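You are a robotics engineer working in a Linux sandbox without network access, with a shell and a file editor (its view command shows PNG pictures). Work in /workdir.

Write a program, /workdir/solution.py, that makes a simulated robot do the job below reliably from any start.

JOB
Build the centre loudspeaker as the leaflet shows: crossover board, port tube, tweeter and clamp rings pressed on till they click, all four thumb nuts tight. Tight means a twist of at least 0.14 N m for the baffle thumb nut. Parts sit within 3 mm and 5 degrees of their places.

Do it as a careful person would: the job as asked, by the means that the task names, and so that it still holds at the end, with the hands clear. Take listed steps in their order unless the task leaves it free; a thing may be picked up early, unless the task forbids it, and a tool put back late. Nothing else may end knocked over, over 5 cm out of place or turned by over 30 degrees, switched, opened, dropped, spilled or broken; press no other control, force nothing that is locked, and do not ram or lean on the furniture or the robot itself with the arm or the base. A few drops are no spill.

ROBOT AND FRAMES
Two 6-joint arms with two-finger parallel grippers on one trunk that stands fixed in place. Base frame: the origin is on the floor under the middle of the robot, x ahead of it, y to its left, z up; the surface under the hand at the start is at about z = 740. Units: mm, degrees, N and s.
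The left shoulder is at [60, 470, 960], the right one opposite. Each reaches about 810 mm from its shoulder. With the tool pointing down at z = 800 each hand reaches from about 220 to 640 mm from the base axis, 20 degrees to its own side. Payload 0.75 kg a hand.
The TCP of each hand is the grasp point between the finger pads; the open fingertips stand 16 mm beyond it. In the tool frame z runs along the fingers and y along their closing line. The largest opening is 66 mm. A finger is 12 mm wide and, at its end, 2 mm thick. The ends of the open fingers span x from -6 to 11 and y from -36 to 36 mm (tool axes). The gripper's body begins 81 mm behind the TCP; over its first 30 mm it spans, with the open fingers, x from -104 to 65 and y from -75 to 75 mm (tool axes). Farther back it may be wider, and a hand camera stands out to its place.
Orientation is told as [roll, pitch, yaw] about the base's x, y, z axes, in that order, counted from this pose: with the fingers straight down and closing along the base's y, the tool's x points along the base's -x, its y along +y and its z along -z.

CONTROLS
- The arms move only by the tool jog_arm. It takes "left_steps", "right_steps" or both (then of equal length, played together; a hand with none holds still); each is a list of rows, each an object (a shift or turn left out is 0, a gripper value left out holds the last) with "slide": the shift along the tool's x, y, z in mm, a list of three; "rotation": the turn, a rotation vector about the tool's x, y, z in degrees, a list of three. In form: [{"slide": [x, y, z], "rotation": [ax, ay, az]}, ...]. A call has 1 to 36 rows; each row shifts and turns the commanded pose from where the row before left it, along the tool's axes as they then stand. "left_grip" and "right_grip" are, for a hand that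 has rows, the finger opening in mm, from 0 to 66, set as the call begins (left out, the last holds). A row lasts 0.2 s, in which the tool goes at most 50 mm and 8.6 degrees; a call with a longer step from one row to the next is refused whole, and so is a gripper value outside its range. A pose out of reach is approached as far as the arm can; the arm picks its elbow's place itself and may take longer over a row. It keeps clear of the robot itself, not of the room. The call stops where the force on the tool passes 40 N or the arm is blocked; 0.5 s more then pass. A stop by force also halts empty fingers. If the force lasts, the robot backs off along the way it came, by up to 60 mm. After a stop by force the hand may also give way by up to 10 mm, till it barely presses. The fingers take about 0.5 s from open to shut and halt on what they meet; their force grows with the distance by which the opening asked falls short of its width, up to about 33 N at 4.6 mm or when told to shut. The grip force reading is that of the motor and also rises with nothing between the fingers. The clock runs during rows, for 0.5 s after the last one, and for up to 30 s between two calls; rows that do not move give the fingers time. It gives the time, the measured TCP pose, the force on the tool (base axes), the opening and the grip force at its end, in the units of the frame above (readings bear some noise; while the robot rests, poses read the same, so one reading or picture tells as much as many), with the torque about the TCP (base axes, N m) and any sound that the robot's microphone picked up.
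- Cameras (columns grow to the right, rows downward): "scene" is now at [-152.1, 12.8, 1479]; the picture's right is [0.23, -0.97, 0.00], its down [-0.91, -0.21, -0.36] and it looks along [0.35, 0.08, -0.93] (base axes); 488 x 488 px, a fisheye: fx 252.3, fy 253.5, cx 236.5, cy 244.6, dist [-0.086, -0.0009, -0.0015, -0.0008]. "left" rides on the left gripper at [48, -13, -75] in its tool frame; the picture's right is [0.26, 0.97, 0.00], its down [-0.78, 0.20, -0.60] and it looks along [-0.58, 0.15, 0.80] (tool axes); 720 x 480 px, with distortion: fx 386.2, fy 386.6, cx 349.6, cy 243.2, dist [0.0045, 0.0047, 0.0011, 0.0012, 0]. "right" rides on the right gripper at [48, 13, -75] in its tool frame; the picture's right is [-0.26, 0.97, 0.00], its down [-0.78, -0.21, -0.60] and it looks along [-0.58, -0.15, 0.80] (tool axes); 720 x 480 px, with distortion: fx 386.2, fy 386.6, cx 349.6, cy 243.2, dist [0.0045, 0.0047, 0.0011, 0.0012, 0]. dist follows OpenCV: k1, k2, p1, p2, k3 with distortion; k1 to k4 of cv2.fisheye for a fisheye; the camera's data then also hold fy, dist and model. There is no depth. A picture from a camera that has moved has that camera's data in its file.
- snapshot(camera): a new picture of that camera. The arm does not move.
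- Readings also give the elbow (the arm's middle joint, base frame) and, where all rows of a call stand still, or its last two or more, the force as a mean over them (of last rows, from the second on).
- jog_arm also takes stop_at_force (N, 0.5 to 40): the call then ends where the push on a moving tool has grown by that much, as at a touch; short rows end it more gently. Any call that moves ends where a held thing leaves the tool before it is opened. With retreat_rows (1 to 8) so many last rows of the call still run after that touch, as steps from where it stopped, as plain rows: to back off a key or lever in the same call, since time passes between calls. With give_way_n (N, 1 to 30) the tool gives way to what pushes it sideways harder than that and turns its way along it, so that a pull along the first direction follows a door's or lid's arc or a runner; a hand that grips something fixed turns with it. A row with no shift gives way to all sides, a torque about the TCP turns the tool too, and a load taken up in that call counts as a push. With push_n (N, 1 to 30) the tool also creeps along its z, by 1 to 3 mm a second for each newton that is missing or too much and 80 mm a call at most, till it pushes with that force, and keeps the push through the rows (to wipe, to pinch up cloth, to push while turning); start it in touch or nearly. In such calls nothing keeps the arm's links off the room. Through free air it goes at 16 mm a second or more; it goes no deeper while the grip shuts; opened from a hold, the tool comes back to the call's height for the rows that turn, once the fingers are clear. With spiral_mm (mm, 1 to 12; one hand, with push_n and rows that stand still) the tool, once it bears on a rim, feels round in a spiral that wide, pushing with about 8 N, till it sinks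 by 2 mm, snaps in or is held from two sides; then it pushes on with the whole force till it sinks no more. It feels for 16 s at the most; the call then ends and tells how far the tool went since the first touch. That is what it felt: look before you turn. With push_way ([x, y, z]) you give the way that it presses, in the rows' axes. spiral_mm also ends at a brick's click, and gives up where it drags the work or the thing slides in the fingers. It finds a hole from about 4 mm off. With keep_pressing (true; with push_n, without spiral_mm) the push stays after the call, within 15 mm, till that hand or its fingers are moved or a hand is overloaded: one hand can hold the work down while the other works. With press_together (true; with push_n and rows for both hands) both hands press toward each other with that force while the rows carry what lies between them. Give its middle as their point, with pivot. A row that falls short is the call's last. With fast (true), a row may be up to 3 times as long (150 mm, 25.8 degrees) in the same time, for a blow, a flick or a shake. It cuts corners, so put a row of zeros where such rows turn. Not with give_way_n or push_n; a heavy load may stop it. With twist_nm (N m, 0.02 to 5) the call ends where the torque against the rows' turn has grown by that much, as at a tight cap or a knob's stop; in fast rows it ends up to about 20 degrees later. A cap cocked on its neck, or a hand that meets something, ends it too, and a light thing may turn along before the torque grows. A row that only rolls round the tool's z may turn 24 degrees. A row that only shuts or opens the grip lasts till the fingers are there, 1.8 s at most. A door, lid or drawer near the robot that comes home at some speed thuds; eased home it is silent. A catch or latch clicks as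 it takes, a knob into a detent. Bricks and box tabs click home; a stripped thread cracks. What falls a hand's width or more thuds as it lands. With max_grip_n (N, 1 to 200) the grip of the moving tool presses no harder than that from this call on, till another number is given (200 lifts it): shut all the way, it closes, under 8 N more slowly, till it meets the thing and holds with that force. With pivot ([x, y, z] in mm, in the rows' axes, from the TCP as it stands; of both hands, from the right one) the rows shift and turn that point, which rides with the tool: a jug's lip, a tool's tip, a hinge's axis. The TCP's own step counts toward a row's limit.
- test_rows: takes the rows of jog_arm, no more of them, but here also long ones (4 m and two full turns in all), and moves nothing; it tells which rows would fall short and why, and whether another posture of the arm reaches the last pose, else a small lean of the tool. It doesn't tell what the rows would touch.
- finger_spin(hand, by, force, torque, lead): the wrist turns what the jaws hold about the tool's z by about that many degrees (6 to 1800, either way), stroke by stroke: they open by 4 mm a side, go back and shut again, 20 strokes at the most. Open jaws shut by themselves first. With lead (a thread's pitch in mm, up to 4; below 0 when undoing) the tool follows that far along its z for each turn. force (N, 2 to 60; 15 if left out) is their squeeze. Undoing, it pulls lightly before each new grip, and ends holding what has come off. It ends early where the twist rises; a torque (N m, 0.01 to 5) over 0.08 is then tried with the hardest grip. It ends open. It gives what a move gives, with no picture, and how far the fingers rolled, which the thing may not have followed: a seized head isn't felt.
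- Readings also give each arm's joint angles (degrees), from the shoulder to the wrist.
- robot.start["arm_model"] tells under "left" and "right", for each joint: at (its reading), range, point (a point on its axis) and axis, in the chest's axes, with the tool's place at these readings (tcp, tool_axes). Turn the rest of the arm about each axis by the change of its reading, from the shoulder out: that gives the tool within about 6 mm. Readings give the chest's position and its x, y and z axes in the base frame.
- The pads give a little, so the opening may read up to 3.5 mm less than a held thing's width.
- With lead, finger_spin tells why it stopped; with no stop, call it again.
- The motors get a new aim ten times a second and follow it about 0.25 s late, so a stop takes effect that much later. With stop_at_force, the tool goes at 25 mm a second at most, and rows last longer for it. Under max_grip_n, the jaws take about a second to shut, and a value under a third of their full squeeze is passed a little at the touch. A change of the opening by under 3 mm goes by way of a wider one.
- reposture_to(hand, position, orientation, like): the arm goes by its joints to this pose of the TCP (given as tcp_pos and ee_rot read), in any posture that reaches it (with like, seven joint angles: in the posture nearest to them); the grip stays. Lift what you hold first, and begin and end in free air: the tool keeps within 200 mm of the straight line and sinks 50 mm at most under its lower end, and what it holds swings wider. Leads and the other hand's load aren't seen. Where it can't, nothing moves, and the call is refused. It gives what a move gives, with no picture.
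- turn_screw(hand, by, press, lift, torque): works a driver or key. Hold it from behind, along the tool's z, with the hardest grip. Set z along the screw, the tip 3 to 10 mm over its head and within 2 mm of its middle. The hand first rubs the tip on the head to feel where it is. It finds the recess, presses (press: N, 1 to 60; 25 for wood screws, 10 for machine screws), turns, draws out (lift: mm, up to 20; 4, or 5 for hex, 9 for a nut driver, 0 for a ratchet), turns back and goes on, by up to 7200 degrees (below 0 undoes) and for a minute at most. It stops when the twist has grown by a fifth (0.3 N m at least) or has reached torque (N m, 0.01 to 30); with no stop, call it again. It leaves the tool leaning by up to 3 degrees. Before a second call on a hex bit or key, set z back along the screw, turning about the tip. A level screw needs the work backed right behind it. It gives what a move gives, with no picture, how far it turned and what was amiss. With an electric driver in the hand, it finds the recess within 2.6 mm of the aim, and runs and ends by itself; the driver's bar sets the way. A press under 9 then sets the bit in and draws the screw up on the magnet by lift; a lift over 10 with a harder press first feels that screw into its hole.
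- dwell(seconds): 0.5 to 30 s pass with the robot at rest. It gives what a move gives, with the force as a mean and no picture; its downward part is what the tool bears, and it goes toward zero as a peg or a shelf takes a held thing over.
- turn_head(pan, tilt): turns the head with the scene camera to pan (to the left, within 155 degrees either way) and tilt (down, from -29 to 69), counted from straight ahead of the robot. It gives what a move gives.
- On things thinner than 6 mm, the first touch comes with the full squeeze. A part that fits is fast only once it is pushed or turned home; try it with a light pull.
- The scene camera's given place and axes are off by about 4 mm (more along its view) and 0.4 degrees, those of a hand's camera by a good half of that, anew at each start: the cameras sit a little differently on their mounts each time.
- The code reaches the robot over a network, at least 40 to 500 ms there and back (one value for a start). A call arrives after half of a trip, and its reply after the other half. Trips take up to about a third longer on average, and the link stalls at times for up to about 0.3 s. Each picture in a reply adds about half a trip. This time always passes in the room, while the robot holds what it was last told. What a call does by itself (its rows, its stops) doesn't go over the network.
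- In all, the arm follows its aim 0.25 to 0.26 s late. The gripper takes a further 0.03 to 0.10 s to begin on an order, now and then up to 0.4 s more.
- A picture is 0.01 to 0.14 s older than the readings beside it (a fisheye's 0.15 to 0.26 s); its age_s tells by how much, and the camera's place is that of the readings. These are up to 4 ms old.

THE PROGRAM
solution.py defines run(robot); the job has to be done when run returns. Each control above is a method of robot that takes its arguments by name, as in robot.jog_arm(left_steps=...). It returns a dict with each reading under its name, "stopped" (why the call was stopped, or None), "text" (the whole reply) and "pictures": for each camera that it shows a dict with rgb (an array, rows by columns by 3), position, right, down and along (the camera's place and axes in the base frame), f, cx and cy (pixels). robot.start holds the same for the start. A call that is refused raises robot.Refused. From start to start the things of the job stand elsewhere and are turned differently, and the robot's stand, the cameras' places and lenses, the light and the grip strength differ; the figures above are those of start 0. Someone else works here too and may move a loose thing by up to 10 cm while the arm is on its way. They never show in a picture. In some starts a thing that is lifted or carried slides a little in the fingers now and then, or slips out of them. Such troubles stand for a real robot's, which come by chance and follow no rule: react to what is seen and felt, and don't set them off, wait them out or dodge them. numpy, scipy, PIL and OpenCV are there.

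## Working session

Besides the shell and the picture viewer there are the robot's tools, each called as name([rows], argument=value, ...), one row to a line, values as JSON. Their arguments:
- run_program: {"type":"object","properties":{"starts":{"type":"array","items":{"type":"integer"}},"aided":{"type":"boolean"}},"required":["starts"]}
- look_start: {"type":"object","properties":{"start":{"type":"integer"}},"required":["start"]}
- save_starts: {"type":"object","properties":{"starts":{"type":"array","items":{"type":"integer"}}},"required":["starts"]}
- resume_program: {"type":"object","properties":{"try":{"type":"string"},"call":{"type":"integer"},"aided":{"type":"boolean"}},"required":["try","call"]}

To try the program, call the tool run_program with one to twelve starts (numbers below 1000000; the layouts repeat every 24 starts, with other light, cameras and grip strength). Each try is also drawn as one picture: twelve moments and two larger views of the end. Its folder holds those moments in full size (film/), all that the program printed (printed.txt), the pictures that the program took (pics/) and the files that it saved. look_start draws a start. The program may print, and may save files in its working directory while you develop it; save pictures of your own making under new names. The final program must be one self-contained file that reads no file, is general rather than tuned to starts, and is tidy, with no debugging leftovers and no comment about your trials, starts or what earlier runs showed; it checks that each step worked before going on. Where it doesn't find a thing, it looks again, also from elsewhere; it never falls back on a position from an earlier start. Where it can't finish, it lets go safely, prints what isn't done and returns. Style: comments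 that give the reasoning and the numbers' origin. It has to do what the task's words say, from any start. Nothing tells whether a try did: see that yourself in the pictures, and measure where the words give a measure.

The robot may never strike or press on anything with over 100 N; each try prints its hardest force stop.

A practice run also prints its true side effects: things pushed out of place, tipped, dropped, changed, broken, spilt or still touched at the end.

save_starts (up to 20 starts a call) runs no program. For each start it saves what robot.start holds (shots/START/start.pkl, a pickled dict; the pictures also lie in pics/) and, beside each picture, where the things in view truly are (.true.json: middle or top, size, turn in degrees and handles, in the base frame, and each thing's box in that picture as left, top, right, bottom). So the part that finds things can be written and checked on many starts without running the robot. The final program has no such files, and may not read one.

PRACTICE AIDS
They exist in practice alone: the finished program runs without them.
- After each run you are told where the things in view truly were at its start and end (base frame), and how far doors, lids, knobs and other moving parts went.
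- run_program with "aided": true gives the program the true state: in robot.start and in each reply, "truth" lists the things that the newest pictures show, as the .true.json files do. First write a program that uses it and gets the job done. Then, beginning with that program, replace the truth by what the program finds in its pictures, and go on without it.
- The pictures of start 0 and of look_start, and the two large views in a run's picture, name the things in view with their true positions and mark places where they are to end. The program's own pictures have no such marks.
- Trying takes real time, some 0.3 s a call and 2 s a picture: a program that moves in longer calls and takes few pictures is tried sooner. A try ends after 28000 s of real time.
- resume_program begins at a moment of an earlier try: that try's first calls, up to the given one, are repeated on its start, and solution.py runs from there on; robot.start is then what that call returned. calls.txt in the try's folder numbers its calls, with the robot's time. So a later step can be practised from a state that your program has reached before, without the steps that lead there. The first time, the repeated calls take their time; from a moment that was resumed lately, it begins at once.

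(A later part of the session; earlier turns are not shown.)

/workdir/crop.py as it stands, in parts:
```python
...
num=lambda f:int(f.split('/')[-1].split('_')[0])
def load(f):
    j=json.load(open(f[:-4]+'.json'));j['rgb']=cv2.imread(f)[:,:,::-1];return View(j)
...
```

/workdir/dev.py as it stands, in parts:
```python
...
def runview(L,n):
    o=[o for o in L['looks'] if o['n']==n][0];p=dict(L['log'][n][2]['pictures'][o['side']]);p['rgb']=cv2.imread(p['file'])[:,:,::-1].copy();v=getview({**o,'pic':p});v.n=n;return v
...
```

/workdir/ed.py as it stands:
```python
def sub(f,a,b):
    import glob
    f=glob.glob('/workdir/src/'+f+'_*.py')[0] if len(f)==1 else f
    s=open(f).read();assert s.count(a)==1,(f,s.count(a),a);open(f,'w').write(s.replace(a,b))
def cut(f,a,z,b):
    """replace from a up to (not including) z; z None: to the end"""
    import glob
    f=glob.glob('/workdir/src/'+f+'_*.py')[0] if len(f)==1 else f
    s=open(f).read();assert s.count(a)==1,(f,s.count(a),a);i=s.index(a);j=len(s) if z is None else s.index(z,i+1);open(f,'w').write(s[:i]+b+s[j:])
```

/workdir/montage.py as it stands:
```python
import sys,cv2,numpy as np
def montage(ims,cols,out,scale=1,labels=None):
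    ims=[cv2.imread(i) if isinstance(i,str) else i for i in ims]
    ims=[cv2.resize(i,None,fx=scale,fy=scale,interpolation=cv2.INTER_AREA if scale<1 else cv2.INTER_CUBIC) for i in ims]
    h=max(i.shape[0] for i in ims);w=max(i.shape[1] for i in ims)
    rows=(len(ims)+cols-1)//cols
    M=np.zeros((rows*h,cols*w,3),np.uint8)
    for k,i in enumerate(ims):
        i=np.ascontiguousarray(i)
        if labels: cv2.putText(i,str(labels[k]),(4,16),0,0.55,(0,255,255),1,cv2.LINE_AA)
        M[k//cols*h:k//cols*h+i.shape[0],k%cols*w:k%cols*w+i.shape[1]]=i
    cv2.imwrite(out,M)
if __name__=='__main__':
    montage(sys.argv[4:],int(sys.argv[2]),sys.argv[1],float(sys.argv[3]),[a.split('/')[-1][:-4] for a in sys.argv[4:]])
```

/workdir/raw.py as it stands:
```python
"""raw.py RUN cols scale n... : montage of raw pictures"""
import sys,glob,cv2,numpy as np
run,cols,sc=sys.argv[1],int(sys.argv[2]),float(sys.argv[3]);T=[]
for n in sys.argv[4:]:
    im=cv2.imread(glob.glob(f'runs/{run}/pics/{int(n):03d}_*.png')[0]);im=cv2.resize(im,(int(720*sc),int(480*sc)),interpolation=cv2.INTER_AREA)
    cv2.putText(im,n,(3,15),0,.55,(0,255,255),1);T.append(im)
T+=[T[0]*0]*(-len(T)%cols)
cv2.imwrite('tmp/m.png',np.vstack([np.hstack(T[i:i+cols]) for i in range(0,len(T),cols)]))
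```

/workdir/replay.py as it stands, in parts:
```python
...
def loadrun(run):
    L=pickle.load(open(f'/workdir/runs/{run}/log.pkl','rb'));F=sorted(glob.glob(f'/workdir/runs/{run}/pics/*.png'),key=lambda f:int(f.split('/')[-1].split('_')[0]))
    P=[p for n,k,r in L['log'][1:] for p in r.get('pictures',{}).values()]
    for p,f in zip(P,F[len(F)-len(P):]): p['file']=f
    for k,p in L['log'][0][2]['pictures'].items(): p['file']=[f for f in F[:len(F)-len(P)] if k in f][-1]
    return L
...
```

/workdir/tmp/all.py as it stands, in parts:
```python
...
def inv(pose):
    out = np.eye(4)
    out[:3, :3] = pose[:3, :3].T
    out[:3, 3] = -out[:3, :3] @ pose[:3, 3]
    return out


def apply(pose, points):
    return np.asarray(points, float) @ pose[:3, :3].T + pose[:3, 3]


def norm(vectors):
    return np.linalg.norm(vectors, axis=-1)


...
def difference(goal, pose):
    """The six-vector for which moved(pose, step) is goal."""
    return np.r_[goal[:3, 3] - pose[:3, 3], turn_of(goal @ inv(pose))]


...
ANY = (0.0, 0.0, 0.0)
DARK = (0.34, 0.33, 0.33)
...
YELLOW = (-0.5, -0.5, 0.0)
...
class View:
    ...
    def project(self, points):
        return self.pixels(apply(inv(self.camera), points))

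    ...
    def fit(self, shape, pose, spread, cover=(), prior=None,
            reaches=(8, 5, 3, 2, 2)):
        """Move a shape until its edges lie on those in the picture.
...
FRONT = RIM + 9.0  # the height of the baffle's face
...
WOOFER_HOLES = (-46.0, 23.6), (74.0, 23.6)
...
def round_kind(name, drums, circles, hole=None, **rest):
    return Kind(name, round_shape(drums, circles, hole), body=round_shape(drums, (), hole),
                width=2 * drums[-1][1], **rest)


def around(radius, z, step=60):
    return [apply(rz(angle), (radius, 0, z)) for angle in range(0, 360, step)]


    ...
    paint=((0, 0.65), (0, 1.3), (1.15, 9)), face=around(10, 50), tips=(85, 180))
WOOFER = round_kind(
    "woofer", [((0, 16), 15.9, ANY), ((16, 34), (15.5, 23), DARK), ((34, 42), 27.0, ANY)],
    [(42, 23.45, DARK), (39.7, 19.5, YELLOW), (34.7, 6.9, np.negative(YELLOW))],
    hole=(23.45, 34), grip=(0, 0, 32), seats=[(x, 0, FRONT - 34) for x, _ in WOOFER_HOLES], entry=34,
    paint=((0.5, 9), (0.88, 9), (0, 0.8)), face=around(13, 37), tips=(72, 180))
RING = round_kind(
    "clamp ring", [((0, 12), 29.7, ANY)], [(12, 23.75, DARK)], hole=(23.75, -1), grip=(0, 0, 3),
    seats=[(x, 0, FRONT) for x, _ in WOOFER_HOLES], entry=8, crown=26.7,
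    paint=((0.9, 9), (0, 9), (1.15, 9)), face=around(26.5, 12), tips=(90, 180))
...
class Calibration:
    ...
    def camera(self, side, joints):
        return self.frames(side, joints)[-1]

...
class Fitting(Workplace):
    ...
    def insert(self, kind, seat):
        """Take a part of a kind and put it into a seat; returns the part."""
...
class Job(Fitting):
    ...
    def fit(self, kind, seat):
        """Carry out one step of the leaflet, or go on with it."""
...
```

View /workdir/tmp/m.png

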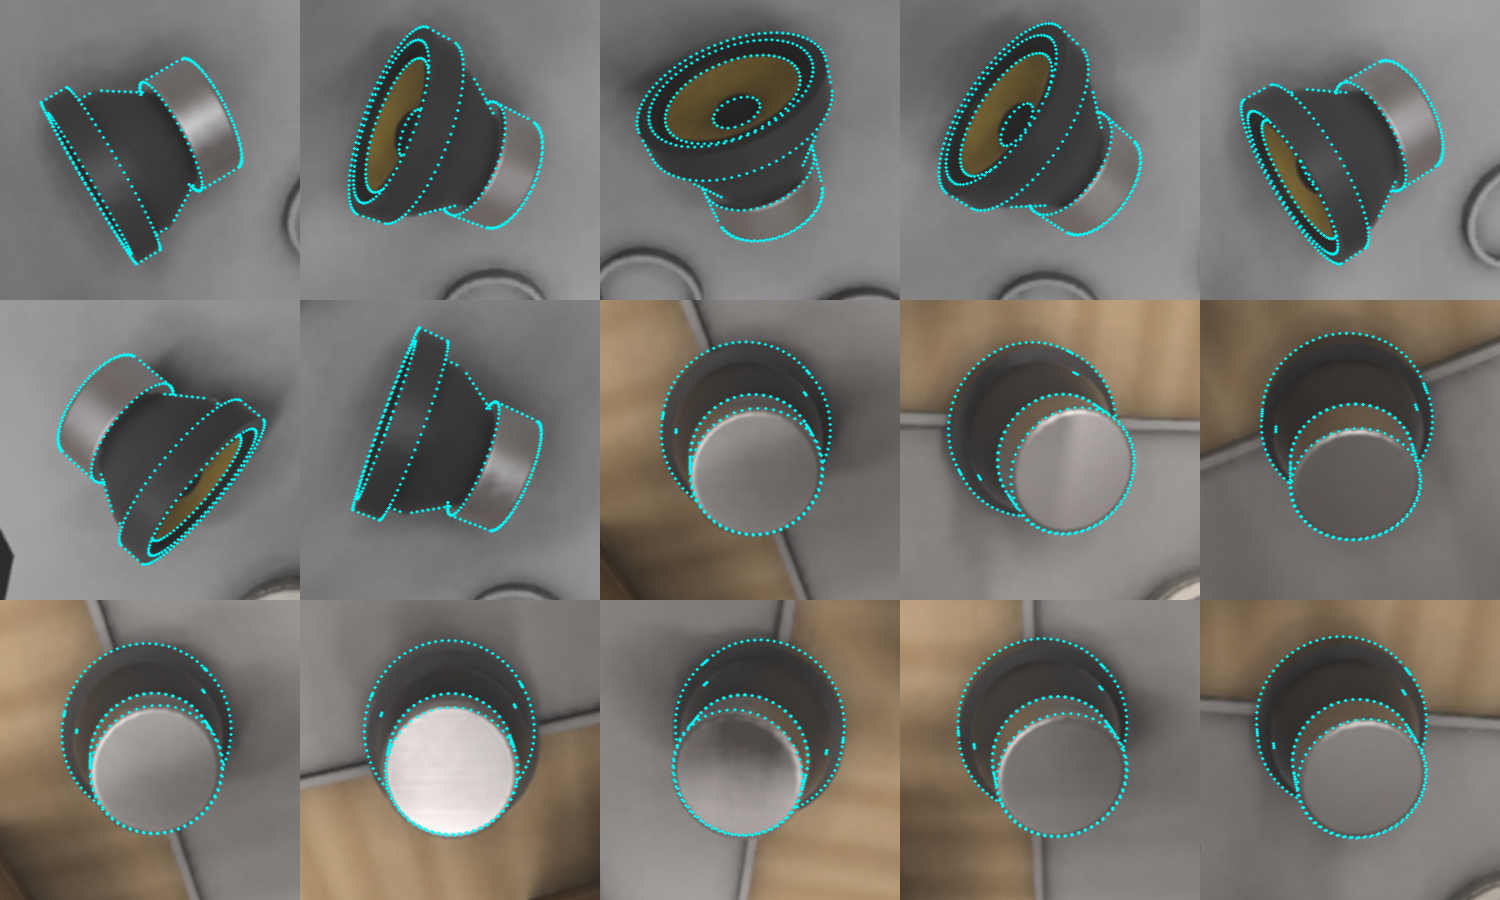

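```bash
cd /workdir && export OMP_NUM_THREADS=1 && cat > tmp/e.py <<'EOF'
import sys;sys.path.insert(0,'/workdir')
from ed import *
cut('f','WOOFER = round_kind(','RING = round_kind(','''WOOFER = round_kind(
    "woofer", [((0.3, 14), 17.9, ANY), ((14, 27), (14.7, 22.5), DARK),
               ((27, 34), 22.5, DARK), ((34, 42), 27.0, ANY)],
    [(0.3, 17.6, ANY), (14, 17.9, ANY), (42, 23.45, DARK), (39.7, 19.5, YELLOW),
     (34.7, 6.9, np.negative(YELLOW))], hole=(23.45, 34), grip=(0, 0, 32),
    seats=[(x, 0, FRONT - 34) for x, _ in WOOFER_HOLES], entry=34,
    paint=((0.5, 9), (0.88, 9), (0, 0.8)), face=around(13, 37), tips=(75, 180))
''')
EOF
python3 tmp/e.py; cat > t84.py <<'EOF'
"""old against new shapes on the logged fits of debug runs"""
from dev import *
import glob,collections
O={};exec(''.join(open(f).read() for f in sorted(glob.glob('/workdir/bak/src11/[a-h]_*.py'))),O)
res=collections.defaultdict(list)
for run in sorted(glob.glob('runs/036_*'))[int(sys.argv[1])::2]:
    run=run[5:];L=loadrun(run);looks={o['n']:o for o in L['looks']}
    import re
    txt=open(f'runs/{run}/out.txt').read().splitlines();kind=None;want={}
    for l in txt:
        if l.startswith('STEP'): kind={'nut':'NUT','tweeter':'TWEETER','tube':'TUBE','woofer':'WOOFER','ring':'RING'}.get(l.split()[-2])
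        if kind and l.split()[:1] and l.split()[0] in('watch','hold','seen'): want[int(l.split()[-1])]=kind,l.split()[0]
    for n,(kind,what) in want.items():
        K=globals()[kind];F=[f for f in L['fits'] if f[0]==n and len(f[1]) and np.ptp(f[1].astype(float),axis=0).max()<330 and f[4][2,3]>742]
        if not F or n not in looks: continue
        v=runview(L,n);P=max(F,key=lambda f:f[2])[4];s=(1,1,1,1,1,.01)
        a=v.fit(O[kind].shape,P,s,reaches=(3,2,2));b=v.fit(K.shape,P,s,reaches=(3,2,2))
        if a.share>.45: res[kind,what].append([a.share,b.share,a.count,b.count,norm(difference(a.pose,b.pose)[:3]),norm(difference(a.pose,b.pose)[3:])])
for k in sorted(res): r=np.array(res[k]);print(k,len(r),r.mean(0),'min',r.min(0)[:2],'max',r.max(0)[4:])
EOF
python3 t84.py 0 > tmp/a.txt & python3 t84.py 1; wait; cat tmp/a.txt
```

```text
('NUT', 'hold') 125 [ 0.88  0.88 70.43 70.43  0.    0.  ] min [0.67 0.67] max [0. 0.]
('NUT', 'seen') 24 [  0.84   0.84 108.92 108.92   0.     0.  ] min [0.68 0.68] max [0. 0.]
('NUT', 'watch') 32 [  0.82   0.82 106.47 106.47   0.     0.  ] min [0.72 0.72] max [0. 0.]
('RING', 'hold') 46 [  0.86   0.86 131.35 131.35   0.     0.  ] min [0.65 0.65] max [0. 0.]
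('RING', 'seen') 21 [  0.97   0.97 166.05 166.05   0.     0.  ] min [0.89 0.89] max [0. 0.]
('RING', 'watch') 20 [  0.94   0.94 161.   161.     0.     0.  ] min [0.83 0.83] max [0. 0.]
('TUBE', 'hold') 26 [ 0.78  0.78 75.12 75.12  0.    0.  ] min [0.6 0.6] max [0. 0.]
('TUBE', 'seen') 12 [ 0.88  0.88 95.08 95.08  0.    0.  ] min [0.84 0.84] max [0. 0.]
('TUBE', 'watch') 8 [  0.91   0.91 106.12 106.12   0.     0.  ] min [0.83 0.83] max [0. 0.]
('TWEETER', 'hold') 38 [  0.86   0.87 105.   104.18   0.01   0.01] min [0.52 0.58] max [0.09 0.15]
('TWEETER', 'seen') 12 [  0.94   0.94 130.25 130.25   0.     0.  ] min [0.88 0.88] max [0. 0.]
('TWEETER', 'watch') 8 [  0.81   0.82 120.88 119.88   0.     0.  ] min [0.62 0.67] max [0.01 0.03]
('WOOFER', 'hold') 48 [  0.77   0.97 219.54 220.33   0.03   0.03] min [0.51 0.74] max [0.14 0.14]
('WOOFER', 'seen') 12 [  0.86   0.98 259.67 242.58   0.16   0.2 ] min [0.83 0.97] max [0.26 0.33]
('WOOFER', 'watch') 12 [  0.82   0.96 252.17 242.25   0.1    0.12] min [0.79 0.92] max [0.33 0.41]
('NUT', 'hold') 141 [ 0.86  0.87 69.45 69.28  0.    0.  ] min [0.58 0.58] max [0.13 0.22]
('NUT', 'seen') 24 [  0.84   0.84 109.38 109.38   0.     0.  ] min [0.68 0.68] max [0. 0.]
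('NUT', 'watch') 44 [  0.81   0.82 106.8  105.7    0.02   0.01] min [0.73 0.73] max [0.55 0.26]
('RING', 'hold') 48 [  0.85   0.85 129.08 129.08   0.     0.  ] min [0.59 0.59] max [0. 0.]
('RING', 'seen') 21 [  0.98   0.98 166.62 166.62   0.     0.  ] min [0.88 0.88] max [0. 0.]
('RING', 'watch') 13 [  0.93   0.93 158.08 158.08   0.     0.  ] min [0.8 0.8] max [0. 0.]
('TUBE', 'hold') 28 [ 0.81  0.81 76.21 76.21  0.    0.  ] min [0.68 0.68] max [0. 0.]
('TUBE', 'seen') 12 [ 0.9   0.9  99.83 99.83  0.    0.  ] min [0.86 0.86] max [0. 0.]
('TUBE', 'watch') 12 [ 0.88  0.88 97.75 97.75  0.    0.  ] min [0.77 0.77] max [0. 0.]
('TWEETER', 'hold') 34 [  0.87   0.87 106.   105.68   0.     0.  ] min [0.53 0.55] max [0.05 0.04]
('TWEETER', 'seen') 12 [  0.91   0.91 129.25 129.25   0.     0.  ] min [0.87 0.87] max [0. 0.]
('TWEETER', 'watch') 2 [  0.82   0.82 116.   116.     0.     0.  ] min [0.77 0.77] max [0. 0.]
('WOOFER', 'hold') 43 [  0.8    0.99 225.51 214.77   0.06   0.09] min [0.77 0.94] max [0.25 0.39]
('WOOFER', 'seen') 12 [  0.84   0.99 254.42 240.25   0.15   0.2 ] min [0.77 0.97] max [0.36 0.51]
('WOOFER', 'watch') 11 [  0.83   0.97 250.45 235.73   0.14   0.19] min [0.77 0.92] max [0.46 0.64]
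```

```bash
cd /workdir && export OMP_NUM_THREADS=1 && cat src/i_arm.py | sed -n 1,310p
```

```text
# ----------------------------------------------------------------------------
# One arm. Poses here are the true ones of the fingers, not the readings.
# ----------------------------------------------------------------------------

# The joints' ranges, less a margin. The elbow and the wrist stay bent: near a
# straight one, friction alone reads as a force that stops the arm.
JOINT_RANGE = np.array([(-120, 120), (-60, 69.5), (34, 158), (-120, 120),
                        (14, 123), (-172, 172)]).T
REACH = 580.0  # of the wrist from the shoulder; the elbow is then at 45 degrees
TRUNK = 195.0, 845.0  # x and z of the corner of the robot's body, plus 30 mm
CRUISE = TABLE + STUD_TOP + 40  # the height at which all on the bench is cleared
ROW = np.array([45.0, 8.0])  # a row's shift and turn, just inside the limits
STIFFNESS = np.array([1.9, 3.6, 6.5, 1.0, 3.5, 0.2])  # of the joints, in N m a degree


def dead_band(joints):
    """How far the command runs ahead of each joint, turning down and up.

    The figures come from stepping each joint to and fro. The shoulder's
    friction and sag grow with the moment of the arm's weight.
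    """
    out = norm(links("left", joints)[4][:2, 3] - shoulder("left")[:2]) / REACH
    return (np.array([-0.19, -1.7 - 1.35 * out ** 2, -0.68, -0.15, -0.05, -0.14]),
            np.array([0.19, 0.15 - 0.3 * out ** 2, -0.2, 0.15, 0.12, 0.14]))


class Arm:
    def __init__(self, robot, side, calibration, world):
        self.robot = robot
        self.side = side
        self.calibration = calibration
        self.world = world
        self.mount = calibration.mounts[side]  # the camera, seen from the fingers
        self.load = None  # the thing in the fingers
        self.hold = None  # and its pose in the tool's frame
        self.sample = View(robot.start["pictures"][side])  # its lens and its tints
        self.clicked = False  # whether the last sound of a catch was it taking
        self.take(robot.start)
        self.relax()

    # -- Readings --

    def take(self, reply):
        self.joints = inverse(self.side, read_pose(self.side, reply))
        self.gap = reply[self.side + "_finger_gap"]
        self.force = np.array(reply[self.side + "_force"])
        if reply.get("stopped"):
            self.relax()
        self.twist = -read_pose(self.side, reply)[:3, 2] @ reply[self.side + "_moment"]
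        for sound in re.findall("click|snap|pop", str(reply.get("heard"))):
            self.clicked = sound != "pop"
        if self.load:
            self.load.pose = self.pose() @ self.hold
            if self.gap < EMPTY:
                part, self.load = self.load, None
                raise Lost(part, "slipped out of the fingers")
        return reply

    def relax(self):
        """Tell where the command is after a stop, from the joints' torques."""
        torques = -np.degrees(jacobian(self.side, self.joints)[:3].T @ self.force) / 1000
        down, up = dead_band(self.joints)
        lead = (down + up) / 2
        for n in (1, 2):
            # Friction bears up to 2 N m; within it, play makes a joint softer.
            excess = torques[n] - 2.0
            lead[n] = up[n] + excess / STIFFNESS[n] / (1 if excess > 0 else 0.7)
        self.aim = self.joints + lead

    def pose(self, joints=None):
        joints = self.joints if joints is None else joints
        return self.calibration.camera(self.side, joints) @ inv(self.mount)

    def look(self):
        """A picture from the hand camera, with its calibrated pose."""
        view = View(self.robot.snapshot(camera=self.side)["pictures"][self.side])
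        self.joints = inverse(self.side,
                              view.given @ inv(self.calibration.mounts[self.side]))
        view.side, view.joints, view.wood = self.side, self.joints, self.sample.wood
        view.camera = self.calibration.camera(self.side, self.joints)
        view.free = clear_of_fingers(view, self.mount, self.gap)
        return view

    def find_fingers(self, views):
        """Learn where the camera sits from the open fingers in its pictures."""
        mount = self.calibration.mounts[self.side] @ motion(
            self.calibration.errors[self.side][6])
        shifts = []
        for view in views:
            view = copy.copy(view)
            view.camera, view.free = mount, np.ones_like(view.free)
            fit = view.locate(finger_shape(self.gap), np.eye(4),
                              (1.5, 1.5, 1.5, 0.01, 0.01, 0.01))
            if fit.good(0.7):
                shifts.append(fit.pose[:3, 3])
        if shifts:
            self.mount = shift(*-np.median(shifts, axis=0)) @ mount
        self.sample.free = clear_of_fingers(self.sample, self.mount, OPEN)

    def preview(self, pose):
        """A view that tells what the open hand would have in sight from a pose."""
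        self.sample.camera = pose @ self.mount
        return self.sample

    # -- Planning --

    def solve(self, pose):
        """The joint readings at which the fingers truly have a pose."""
        asked = pose
        for _ in range(5):
            joints = inverse(self.side, asked, JOINT_RANGE[0, 2] + 2)
            asked = pose @ inv(self.pose(joints)) @ forward(self.side, joints)
        return joints

    def stretch(self, pose):
        return norm(pose[:3, 3] - HAND * pose[:3, 2] - shoulder(self.side))

    def reaches(self, pose, extra=0.0):
        """Whether a pose is in reach, with some room for corrections."""
        if self.stretch(pose) > REACH + extra or (pose[0, 3] < TRUNK[0] + 135 and (
                self.points(pose, 40)[:, ::2] < TRUNK).all(1).any()):
            return False

        def spare(joints):
            return np.minimum(joints - JOINT_RANGE[0], JOINT_RANGE[1] - joints)

        # Only near a limit is it worth reckoning with this arm's own errors.
        rough = (spare(inverse(self.side, pose)) / (3, 3, 3, 12, 8, 12)).min()
        return rough > 1 or rough > -0.5 and bool(
            (spare(self.solve(pose)) > (1, 1, 1, 5, 2, 5)).all())

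    def effort(self, pose):
        """A cost that grows as the arm stretches and the wrist twists."""
        joints = inverse(self.side, pose)
        return (max(self.stretch(pose) - 500, 0) / 40) ** 2 + abs(joints[3]) / 40 \
            + (joints[5] / 130) ** 2

    def points(self, pose, gap=None, margin=0.0):
        """Points on the gripper at a pose, and on what it holds."""
        points = gripper_points(self.side, round(self.gap if gap is None else gap), margin)
        if self.load and gap is None:
            points = np.vstack([points,
                                apply(self.hold, self.load.shape.samples[:, :3])])
        return apply(pose, points)

    def raised(self, pose, by):
        """The pose higher up, and drawn in as far as the reach demands."""
        pose = shift(z=by) @ pose
        wrist = pose[:3, 3] - HAND * pose[:3, 2] - shoulder(self.side)
        excess = norm(wrist[:2]) - np.sqrt((REACH + 6) ** 2 - wrist[2] ** 2)
        return shift(*-unit(wrist[:2]) * max(excess, 0)) @ pose

    def backed(self, pose, by):
        """The pose drawn back along the fingers."""
        return self.raised(pose @ shift(z=-by), 0)

    def line(self, start, goal, step=15.0):
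        """Joints along a straight line between two poses."""
        change = difference(goal, start)
        count = int(max(norm(change[:3]), 3 * norm(change[3:])) / step) + 1
        return [self.solve(moved(start, change * (n + 1) / count))
                for n in range(count)]

    def sweep(self, start, goal):
        """Joints that turn evenly from start to goal, a row apart."""
        count = int(np.abs(goal - start).max() / ROW[1]) + 1
        while True:
            path = np.linspace(start, goal, count + 1)
            poses = [forward(self.side, joints) for joints in path]
            most = max((norm(difference(*pair).reshape(2, 3)) / ROW).max()
                       for pair in zip(poses, poses[1:]))
            if most < 0.95:
                return list(path[1:])
            count = int(count * most / 0.95) + 1

    def route(self, goal):
        """A way to a pose that keeps clear of all that is on the bench."""
        def clearance(path):
            return min(self.world.clearance(self.points(self.pose(joints)),
                                            (self.load,)) for joints in path)

        start, end = self.pose(), self.solve(goal)
        direct = self.sweep(self.joints, end)
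        if clearance(np.linspace(self.joints, end, 2 * len(direct) + 1)) > 25:
            return direct
        routes = []
        for extra, fold in ((0, 0), (40, 0), (40, 25), (90, 45)):
            up, over = (self.raised(pose, max(
                CRUISE + extra - self.points(pose)[:, 2].min(), 0))
                for pose in (start, goal))
            ends = self.solve(up), self.solve(over)
            middle = np.mean(ends, 0) + fold * np.array([0, -0.8, 1, 0, -0.2, 0])
            across = self.sweep(ends[0], middle) + self.sweep(middle, ends[1])
            routes.append((clearance(across), self.line(start, up, 35) + across
                           + self.line(over, goal, 25)))
            if routes[-1][0] > 22:
                break
        room, path = max(routes, key=lambda route: route[0])
        if room < 8:
            raise Trouble(f"the {self.side} hand has no free way")
        return path

    # -- Moving --

    def jog(self, aims, grip=None, rest=0, **options):
        """Send the command through some joint values, then rest some rows."""
        rows, reply = [], None
        last = forward(self.side, self.aim)
        for aim in aims:
            aim = np.clip(aim, *JOINT_RANGE)
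            change = difference(forward(self.side, aim), last)
            count = int((norm(change.reshape(2, 3)) / ROW).max()) + 1
            for _ in range(count):
                step = both_axes(last).T @ change / count
                rows.append({"slide": step[:3].tolist(), "rotation": step[3:].tolist()})
                last = moved(last, change / count)
            self.aim = aim
        rows += [{}] * rest
        if grip is not None:
            options[self.side + "_grip"] = float(grip)
        for first in range(0, len(rows), 36):
            options[self.side + "_steps"] = rows[first:first + 36]
            reply = self.take(self.robot.jog_arm(**options))
            if reply["stopped"]:
                break
        return reply

    def follow(self, path, push=None, touching=False, **options):
        """Move through joint values, leading each joint by its dead band.

        With push, the joints' springs are also wound up by the torques that
        press straight down with that many newtons.
        """
        aims, before = [], self.joints
        resting = np.clip(self.aim - before, *dead_band(before))[1]
        for joints in path:
            down, up = dead_band(joints)
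            change = joints - before
            lead = down + (up - down) * np.clip(0.5 + change / 0.15, 0, 1)
            # The shoulder's band is wide: it is not crossed for a trifle.
            if push is not None or change[1] > 0.03:
                resting = up[1]
            elif change[1] < -0.2:
                resting = down[1]
            lead[1] = resting
            if push:
                lead -= push * np.degrees(jacobian(self.side, joints)[2]) / 1000 / STIFFNESS
            aims.append(joints + lead)
            before = joints
        reply = self.jog(aims, **options)
        if not touching and push is None and not reply["stopped"]:
            # The command wanders by about half a millimetre a call. In free
            # air, the miss tells where it has got to.
            self.aim = self.joints + np.clip(
                self.aim - self.joints + 0.4 * (self.joints - before), down - 0.4, up + 0.4)
        return reply

    def roll(self, angle, **options):
        """Turn about the line from the wrist to the fingertips, by the wrist alone."""
        start, axis = forward(self.side, self.joints), unit(TIP + HAND * EZ)
        return self.follow([inverse(self.side, start @ motion(np.r_[0, 0, 0, axis * part], TIP))
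                            for part in np.linspace(0, angle, int(abs(angle) / 7.5) + 2)[1:]],
                           touching=True, **options)

    def roll_left(self, way=1):
        """How far the wrist can still roll, clockwise or the other way."""
        return JOINT_RANGE[1, 5] - 6 + way * SIDES[self.side] * self.joints[5]

    def grip(self, opening):
        return self.jog([], grip=np.clip(opening, 0, OPEN), rest=1)

    def ease(self):
        """Unwind the joints' springs, so that the hand presses on nothing."""
        self.jog([self.joints + np.mean(dead_band(self.joints), axis=0)])

    def travel(self, goal, **options):
        """Go to a pose in free air."""
        for _ in range(3):
            reply = self.follow(self.route(goal), rest=1, **options)
            if not reply["stopped"]:
                return
        raise Trouble(f"the {self.side} arm was stopped: {reply['stopped']}")

    def glide(self, goal, step=8.0, **options):
        """Go to a pose near by on a straight line."""
        return self.follow(self.line(self.pose(), goal, step), **options)

    def miss(self, goal):
        """The step by which the fingertips are short of their goal."""
        return difference(goal @ shift(*TIP), self.pose() @ shift(*TIP))

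    def creep(self, goal, backs, way=EZ):
        """Near a pose in steps, each making good the last one's miss; False if stopped."""
        return not any(self.glide(shift(*way * back) @ goal)["stopped"] for back in backs)

    def park(self):
        """Go out of the other arm's way and out of the head's view."""
        self.travel(flat_pose(300, 540 * SIDES[self.side], 1040) @ DOWN)

    def facing(self, target, yaw, tilt, distance, pixel=(350, 140)):
        """The pose that shows a point at a pixel, in the gap of the fingers.

        The fingers lean away from the shoulder by tilt.
        """
        out = heading(np.subtract(target, shoulder(self.side)))
        pose = rz(out) @ ry(-tilt) @ rz(yaw) @ DOWN
        ray = unit([(pixel[0] - 350) / 386, (pixel[1] - 243) / 386, 1])
        return shift(*(target - apply(pose @ self.mount, ray * distance))) @ pose
```

```bash
cd /workdir && cat runs/02[6-9]_*/printed.txt runs/02[6-9]_*/out.txt runs/03*/printed.txt runs/03*/out.txt 2>/dev/null | grep "^Trying again" | sort | uniq -c | sort -rn; ls -d runs/02[6-9]_* runs/03* | wc -l; for r in runs/02[6-9]_* runs/03*; do cat $r/printed.txt $r/out.txt 2>/dev/null | grep -h "slipped" | sed "s|^|$r |"; done; grep -h "checkpoint\|END" runs/036_start100/out.txt
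```

```text
     25 Trying again: the thumb nut is not between the fingers.
     11 Trying again: the felt pad is no longer where it lay.
      9 Trying again: the thumb nut is no longer where it lay.
      9 Trying again: the right hand does not make out the cabinet.
      7 Trying again: the woofer slipped out of the fingers.
      7 Trying again: the thumb nut slipped out of the fingers.
      6 Trying again: the cabinet is no longer where it stood.
      5 Trying again: the woofer is no longer where it lay.
      4 Trying again: the fingers did not get the clamp ring.
      3 Trying again: the fingers did not get the thumb nut.
      3 Trying again: the crossover board slipped out of the fingers.
      2 Trying again: the tweeter is no longer where it lay.
      2 Trying again: the tweeter has turned too far in the fingers.
      2 Trying again: the thumb nut has turned too far in the fingers.
      2 Trying again: the port tube is no longer where it lay.
      2 Trying again: the clamp ring does not click.
      2 Trying again: the cabinet has slid away.
      1 Trying again: the woofer is not where it seems to be.
      1 Trying again: the woofer has turned too far in the fingers.
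      1 Trying again: the woofer has been moved.
      1 Trying again: the tweeter slipped out of the fingers.
      1 Trying again: the thumb nut sits askew in the fingers.
      1 Trying again: the thumb nut has been moved.
      1 Trying again: the left arm was stopped: stopped in row 10 (left hand): the force on the tool passed its limit at 59 N (the readings are from after the stop); the commanded pose is now the measured one.
      1 Trying again: the left arm was stopped: stopped in row 10 (left hand): the force on the tool passed its limit at 40 N (the readings are from after the stop); the commanded pose is now the measured one.
      1 Trying again: the fingers did not get the woofer.
      1 Trying again: the fingers did not get the tweeter.
      1 Trying again: the felt pad has turned too far in the fingers.
      1 Trying again: the crossover board is no longer where it lay.
      1 Trying again: the clamp ring is no longer where it lay.
      1 Trying again: the clamp ring has turned too far in the fingers.
      1 Trying again: the clamp ring has been moved.
96
runs/026_start41 Trying again: the woofer slipped out of the fingers.
runs/026_start45 Trying again: the thumb nut slipped out of the fingers.
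runs/026_start45 Trying again: the thumb nut slipped out of the fingers.
runs/026_start45 Trying again: the thumb nut slipped out of the fingers.
runs/028_start60 Trying again: the woofer slipped out of the fingers.
runs/033_start37 Trying again: the thumb nut slipped out of the fingers.
runs/034_start77 Trying again: the thumb nut slipped out of the fingers.
runs/034_start77 Trying again: the woofer slipped out of the fingers.
runs/034_start80 Trying again: the thumb nut slipped out of the fingers.
runs/035_start94 Trying again: the crossover board slipped out of the fingers.
runs/035_start94 Trying again: the crossover board slipped out of the fingers.
runs/035_start94 Trying again: the tweeter slipped out of the fingers.
runs/035_start94 Trying again: the woofer slipped out of the fingers.
runs/036_start115 Trying again: the woofer slipped out of the fingers.
runs/036_start117 Trying again: the woofer slipped out of the fingers.
runs/037_start132 Trying again: the crossover board slipped out of the fingers.
runs/037_start141 Trying again: the thumb nut slipped out of the fingers.
runs/037_start143 Trying again: the woofer slipped out of the fingers.
== checkpoint calibrate call 38 real 125
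== checkpoint find_parts call 94 real 596
== checkpoint draw_near call 190 real 725
== checkpoint board1 call 222 real 771
== checkpoint brace1 call 277 real 834
== checkpoint pad1 call 319 real 877
== checkpoint pad2 call 360 real 919
== checkpoint baffle1 call 390 real 952
== checkpoint nut1 call 527 real 1222
== checkpoint nut2 call 659 real 1473
== checkpoint nut3 call 801 real 1748
== checkpoint nut4 call 968 real 2086
== checkpoint tweeter1 call 1072 real 2212
== checkpoint tube1 call 1130 real 2296
== checkpoint woofer1 call 1174 real 2376
== checkpoint woofer2 call 1220 real 2452
== checkpoint ring1 call 1256 real 2512
== checkpoint ring2 call 1309 real 2595
END calls 1310 MB 309 real 2597 cpu 161
```

```bash
cd /workdir && export OMP_NUM_THREADS=1 && ls runs/037_start136/pics | head -120 | paste -sd' '; sed -n 1,5p runs/037_start136/calls.txt; cat > tmp/c.py <<'EOF'
import sys;sys.path.insert(0,'/workdir')
from crop import *
p=np.array([500,-186,767.]);T=[]
for f in sorted(glob.glob('runs/037_start136/pics/*.png'),key=num):
    if 'scene' in f or num(f)>420: continue
    v=load(f);px=v.project(p);d=norm(v.camera[:3,3]-p)
    if (px>10).all() and (px<v.size-10).all() and apply(inv(v.camera),p)[2]>0 and (px[1]<200 or 230<px[0]<480):
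        s=int(386*260/d);im=cv2.resize(cv2.getRectSubPix(cv2.imread(f),(s,s),tuple(px)),(240,240),interpolation=cv2.INTER_CUBIC)
        cv2.putText(im,'%d d%d'%(num(f),d),(3,15),0,.55,(0,255,255),1);T.append(im)
print(len(T));T=T[-30:]
T+=[T[0]*0]*(-len(T)%6)
cv2.imwrite('tmp/m.png',np.vstack([np.hstack(T[i:i+6]) for i in range(0,len(T),6)]))
EOF
python3 tmp/c.py
```

```text
000_left.json 000_left.png 000_right.json 000_right.png 000_scene.json 000_scene.png 006_scene.json 006_scene.png 009_left.json 009_left.png 012_left.json 012_left.png 014_left.json 014_left.png 018_left.json 018_left.png 020_left.json 020_left.png 023_left.json 023_left.png 025_left.json 025_left.png 028_left.json 028_left.png 032_right.json 032_right.png 035_right.json 035_right.png 038_right.json 038_right.png 040_right.json 040_right.png 043_right.json 043_right.png 045_right.json 045_right.png 048_right.json 048_right.png 050_right.json 050_right.png 053_right.json 053_right.png 055_right.json 055_right.png 058_right.json 058_right.png 060_right.json 060_right.png 062_right.json 062_right.png 065_right.json 065_right.png 067_right.json 067_right.png 069_right.json 069_right.png 072_right.json 072_right.png 074_right.json 074_right.png 078_left.json 078_left.png 080_left.json 080_left.png 083_left.json 083_left.png 085_left.json 085_left.png 089_left.json 089_left.png 093_right.json 093_right.png 097_right.json 097_right.png 099_right.json 099_right.png 1024_right.json 1024_right.png 103_right.json 103_right.png 1054_right.json 1054_right.png 105_right.json 105_right.png 1069_right.json 1069_right.png 1071_right.json 1071_right.png 1074_right.json 1074_right.png 1081_right.json 1081_right.png 1083_right.json 1083_right.png 1091_left.json 1091_left.png 1094_left.json 1094_left.png 109_right.json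 109_right.png 1101_left.json 1101_left.png 1103_left.json 1103_left.png 1105_left.json 1105_left.png 1112_left.json 1112_left.png 1116_left.json 1116_left.png 1118_left.json 1118_left.png 1122_left.json 1122_left.png 112_left.json 112_left.png 1133_left.json 1133_left.png 1143_left.json 1143_left.png
1 4.3 s jog_arm
2 7.4 s jog_arm
3 8.9 s turn_head
4 10.2 s dwell
5 10.6 s snapshot
58
```

View /workdir/tmp/m.png

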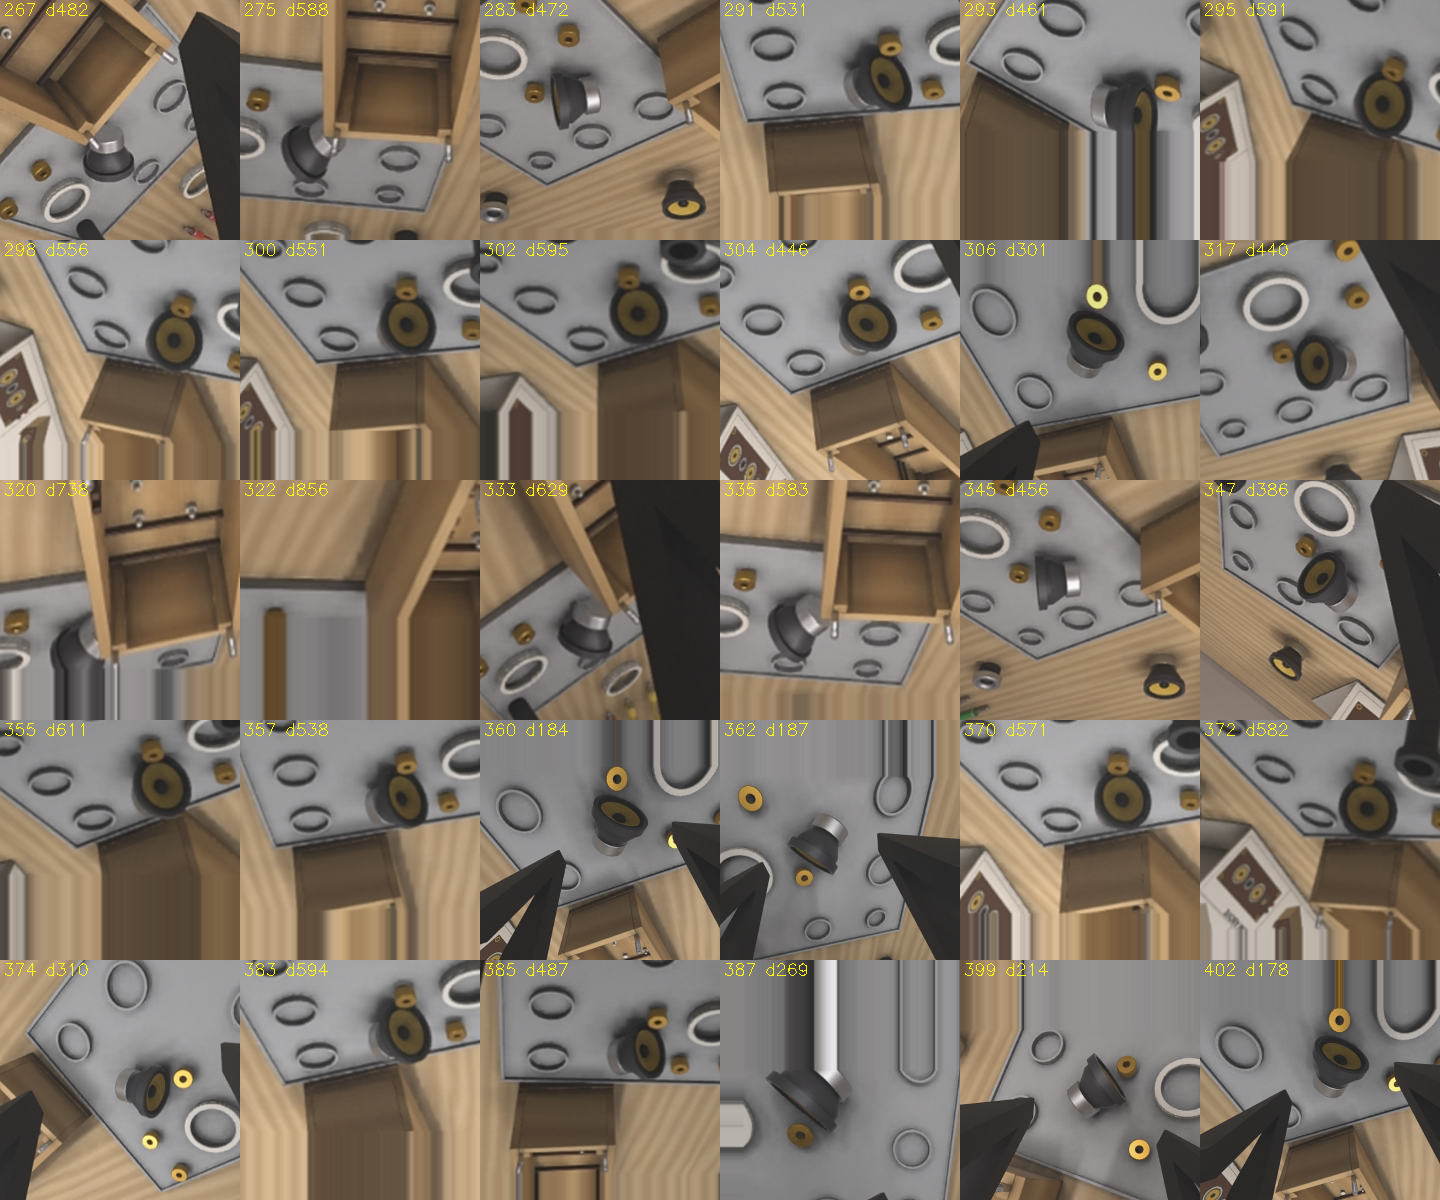

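```bash
cd /workdir && export OMP_NUM_THREADS=1 && sed -i 's/T=T\[-30:\]/T=T[:30]/' tmp/c.py && python3 tmp/c.py; ls runs/037_start136/pics/*.png | sed 's|.*/||' | sort -n | head -75 | paste -sd' '; sed -n 130,270p runs/037_start136/calls.txt | paste -sd';'; grep -n "def draw_near" -A45 src/m_cabinet.py
```

```text
58
000_left.png 000_right.png 000_scene.png 006_scene.png 009_left.png 012_left.png 014_left.png 018_left.png 020_left.png 023_left.png 025_left.png 028_left.png 032_right.png 035_right.png 038_right.png 040_right.png 043_right.png 045_right.png 048_right.png 050_right.png 053_right.png 055_right.png 058_right.png 060_right.png 062_right.png 065_right.png 067_right.png 069_right.png 072_right.png 074_right.png 078_left.png 080_left.png 083_left.png 085_left.png 089_left.png 093_right.png 097_right.png 099_right.png 103_right.png 105_right.png 109_right.png 112_left.png 115_left.png 118_left.png 122_right.png 124_right.png 128_left.png 131_left.png 138_left.png 141_left.png 148_left.png 151_left.png 159_left.png 161_left.png 170_right.png 173_right.png 181_right.png 183_right.png 192_left.png 195_left.png 202_left.png 204_left.png 213_right.png 216_right.png 224_right.png 226_right.png 233_right.png 235_right.png 237_right.png 240_right.png 242_right.png 244_right.png 246_right.png 248_right.png 250_right.png
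130 349.9 s jog_arm;131 351.9 s jog_arm;132 352.2 s snapshot;133 356.7 s jog_arm;134 357.0 s snapshot;135 358.6 s jog_arm;136 359.6 s jog_arm;137 361.0 s jog_arm;138 363.0 s jog_arm;139 364.8 s jog_arm;140 369.0 s jog_arm;141 373.7 s jog_arm;142 374.1 s snapshot;143 375.9 s jog_arm;144 377.4 s jog_arm;145 377.8 s snapshot;146 379.3 s jog_arm;147 380.6 s jog_arm;148 381.5 s jog_arm;149 382.6 s jog_arm;150 383.8 s jog_arm;151 385.8 s jog_arm;152 386.1 s snapshot;153 389.7 s jog_arm;154 390.0 s snapshot;155 391.4 s jog_arm;156 392.4 s jog_arm;157 393.8 s jog_arm;158 395.3 s jog_arm;159 397.1 s jog_arm;160 403.1 s jog_arm;161 407.6 s jog_arm;162 407.9 s snapshot;163 409.7 s jog_arm;164 411.4 s jog_arm;165 411.6 s snapshot;166 413.1 s jog_arm;167 414.3 s jog_arm;168 415.5 s jog_arm;169 416.5 s jog_arm;170 417.8 s jog_arm;171 420.0 s jog_arm;172 420.2 s snapshot;173 424.3 s jog_arm;174 424.6 s snapshot;175 426.2 s jog_arm;176 427.2 s jog_arm;177 428.7 s jog_arm;178 431.1 s jog_arm;179 432.9 s jog_arm;180 437.4 s jog_arm;181 442.6 s jog_arm;182 442.9 s snapshot;183 444.8 s jog_arm;184 446.3 s jog_arm;185 446.6 s snapshot;186 448.4 s jog_arm;187 449.7 s jog_arm;188 450.7 s jog_arm;189 451.7 s jog_arm;190 453.4 s jog_arm;191 455.4 s jog_arm;192 455.7 s snapshot;193 460.2 s jog_arm;194 460.5 s snapshot;195 462.5 s jog_arm;196 463.7 s jog_arm;197 464.9 s jog_arm;198 466.4 s jog_arm;199 468.2 s jog_arm;200 472.8 s jog_arm;201 473.0 s snapshot;202 476.4 s jog_arm;203 476.6 s snapshot;204 478.5 s jog_arm;205 478.9 s snapshot;206 484.0 s jog_arm;207 484.3 s snapshot;208 491.5 s jog_arm;209 491.8 s snapshot;210 495.2 s jog_arm;211 495.4 s snapshot;212 497.3 s jog_arm;213 497.6 s snapshot;214 500.1 s jog_arm;215 500.4 s snapshot;216 508.6 s jog_arm;217 508.9 s snapshot;218 513.1 s jog_arm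;219 513.4 s snapshot;220 516.7 s jog_arm;221 517.0 s snapshot;222 519.8 s jog_arm;223 520.1 s snapshot;224 522.6 s jog_arm;225 523.0 s snapshot;226 529.5 s jog_arm;227 533.7 s jog_arm;228 534.0 s snapshot;229 536.4 s jog_arm;230 536.6 s snapshot;231 548.4 s jog_arm;232 548.7 s snapshot;233 552.2 s jog_arm;234 552.5 s snapshot;235 554.5 s jog_arm;236 554.8 s snapshot;237 557.4 s jog_arm;238 557.7 s snapshot;239 559.5 s jog_arm;240 559.7 s snapshot;241 562.7 s jog_arm;242 563.0 s snapshot;243 566.3 s jog_arm;244 566.6 s snapshot;245 568.8 s jog_arm;246 569.1 s snapshot;247 574.8 s jog_arm;248 575.1 s snapshot;249 580.1 s jog_arm;250 581.9 s jog_arm;251 582.2 s snapshot;252 585.6 s jog_arm;253 585.9 s snapshot;254 587.9 s jog_arm;255 588.2 s snapshot;256 590.3 s jog_arm;257 590.6 s snapshot;258 594.2 s jog_arm;259 594.4 s snapshot;260 612.5 s jog_arm;261 612.8 s snapshot;262 614.5 s jog_arm;263 614.8 s snapshot;264 616.5 s jog_arm;265 616.9 s snapshot;266 619.2 s jog_arm;267 619.5 s snapshot;268 622.0 s jog_arm;269 622.3 s snapshot;270 625.0 s jog_arm
219:    def draw_near(self):
220-        """Clear the way and slide the cabinet to where all of it is in reach."""
221-        movable = [part for part in self.world.loose() if part.kind not in (BAFFLE, BRACE)]
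222-        while True:
223-            path = self.plan_slide(movable)
224-            self.station = path[-1]
225-            if slide_length(path[-1] - path[0]) < 1:
226-                return
227-            stuck = self.clear_way(path, movable)
228-            if not stuck:
229-                break
230-            movable = [part for part in movable if part not in stuck]
231-        # Someone may have put a part up to 100 mm nearer to the way meanwhile.
232-        way = placed(path, FOOTPRINT)
233-        self.recheck([part for part in movable
234-                      if norm((way - part.middle)[..., :2]).min() < 100 + part.kind.size / 2])
235-        for _ in range(5):
236-            path = path[slide_length(path - place_of(self.cabinet.pose)).argmin():]
237-            if len(path) < 2:
238-                break
239-            path[0] = place_of(self.cabinet.pose)
240-            self.slide(path)
241-        self.measure_cabinet()
242-
243-    def keep_station(self):
244-        """Slide the cabinet back if the work on the nuts has pushed it off its place."""
245-        if (self.world.fitted(BAFFLE) and not self.world.fitted(TWEETER)
246-                and slide_length(place_of(self.cabinet.pose) - self.station) > 25):
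247-            self.draw_near()
248-
249-
```

View /workdir/tmp/m.png

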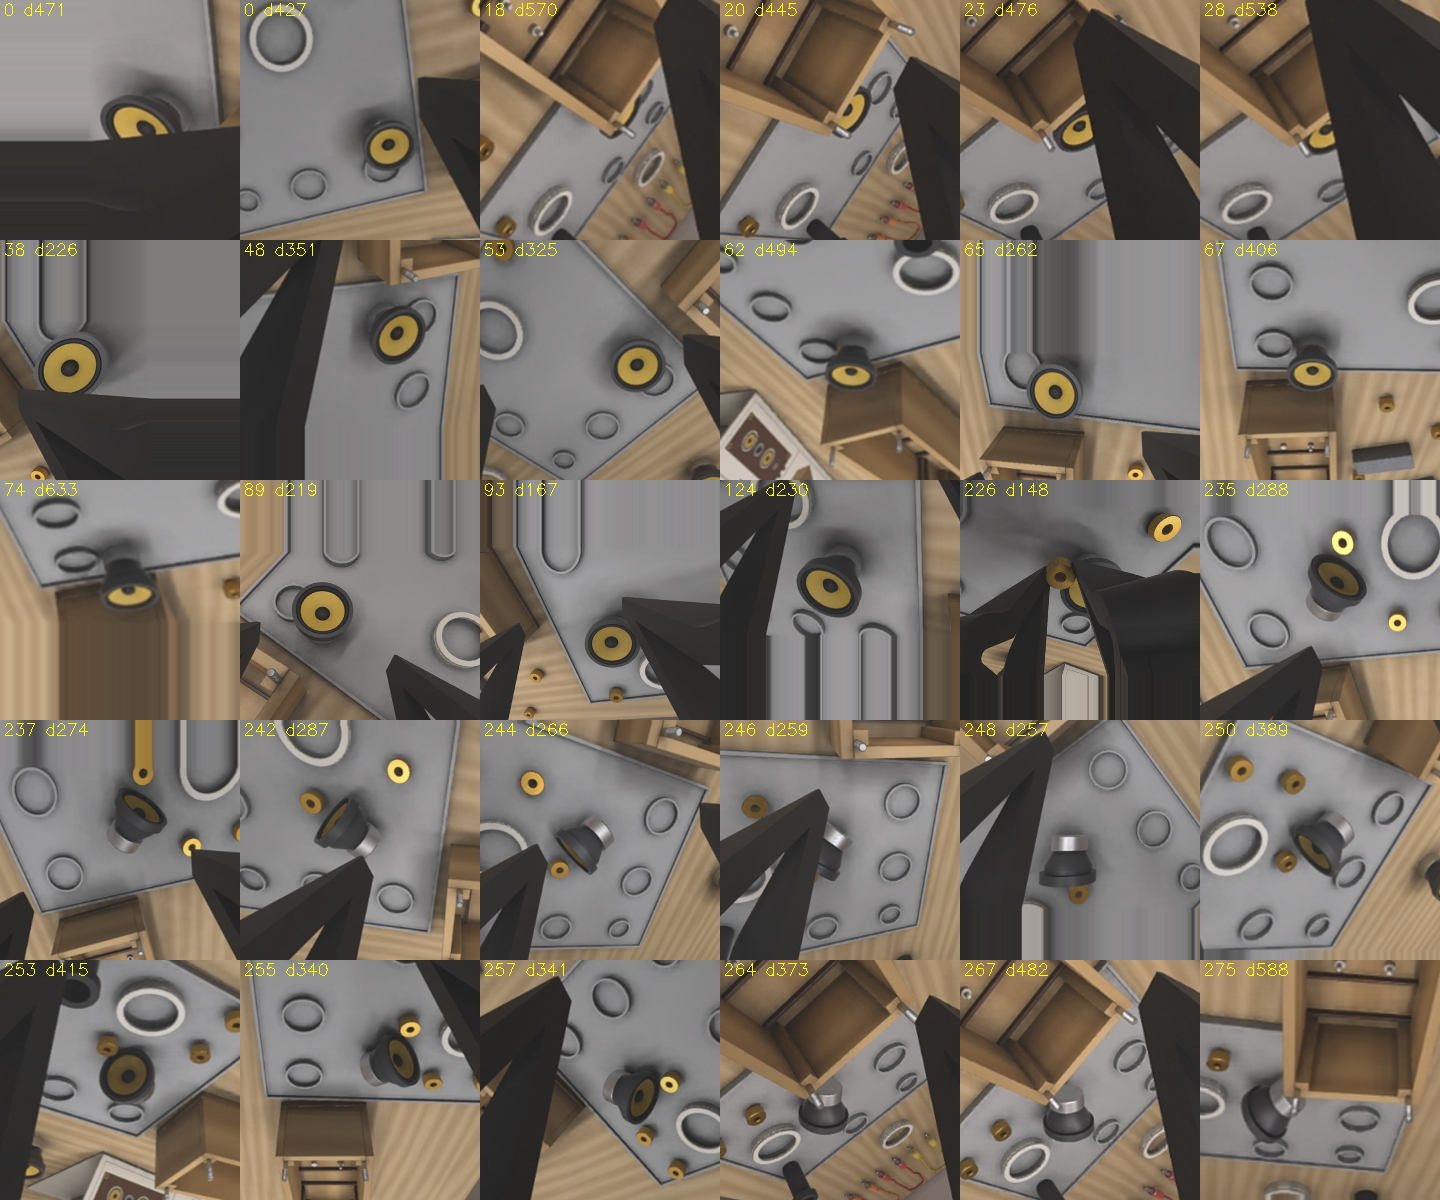

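```bash
cd /workdir && python3 raw.py 037_start136 3 0.7 122 124 170 181 183 213 224 226 233
```

```text
(no output)
```

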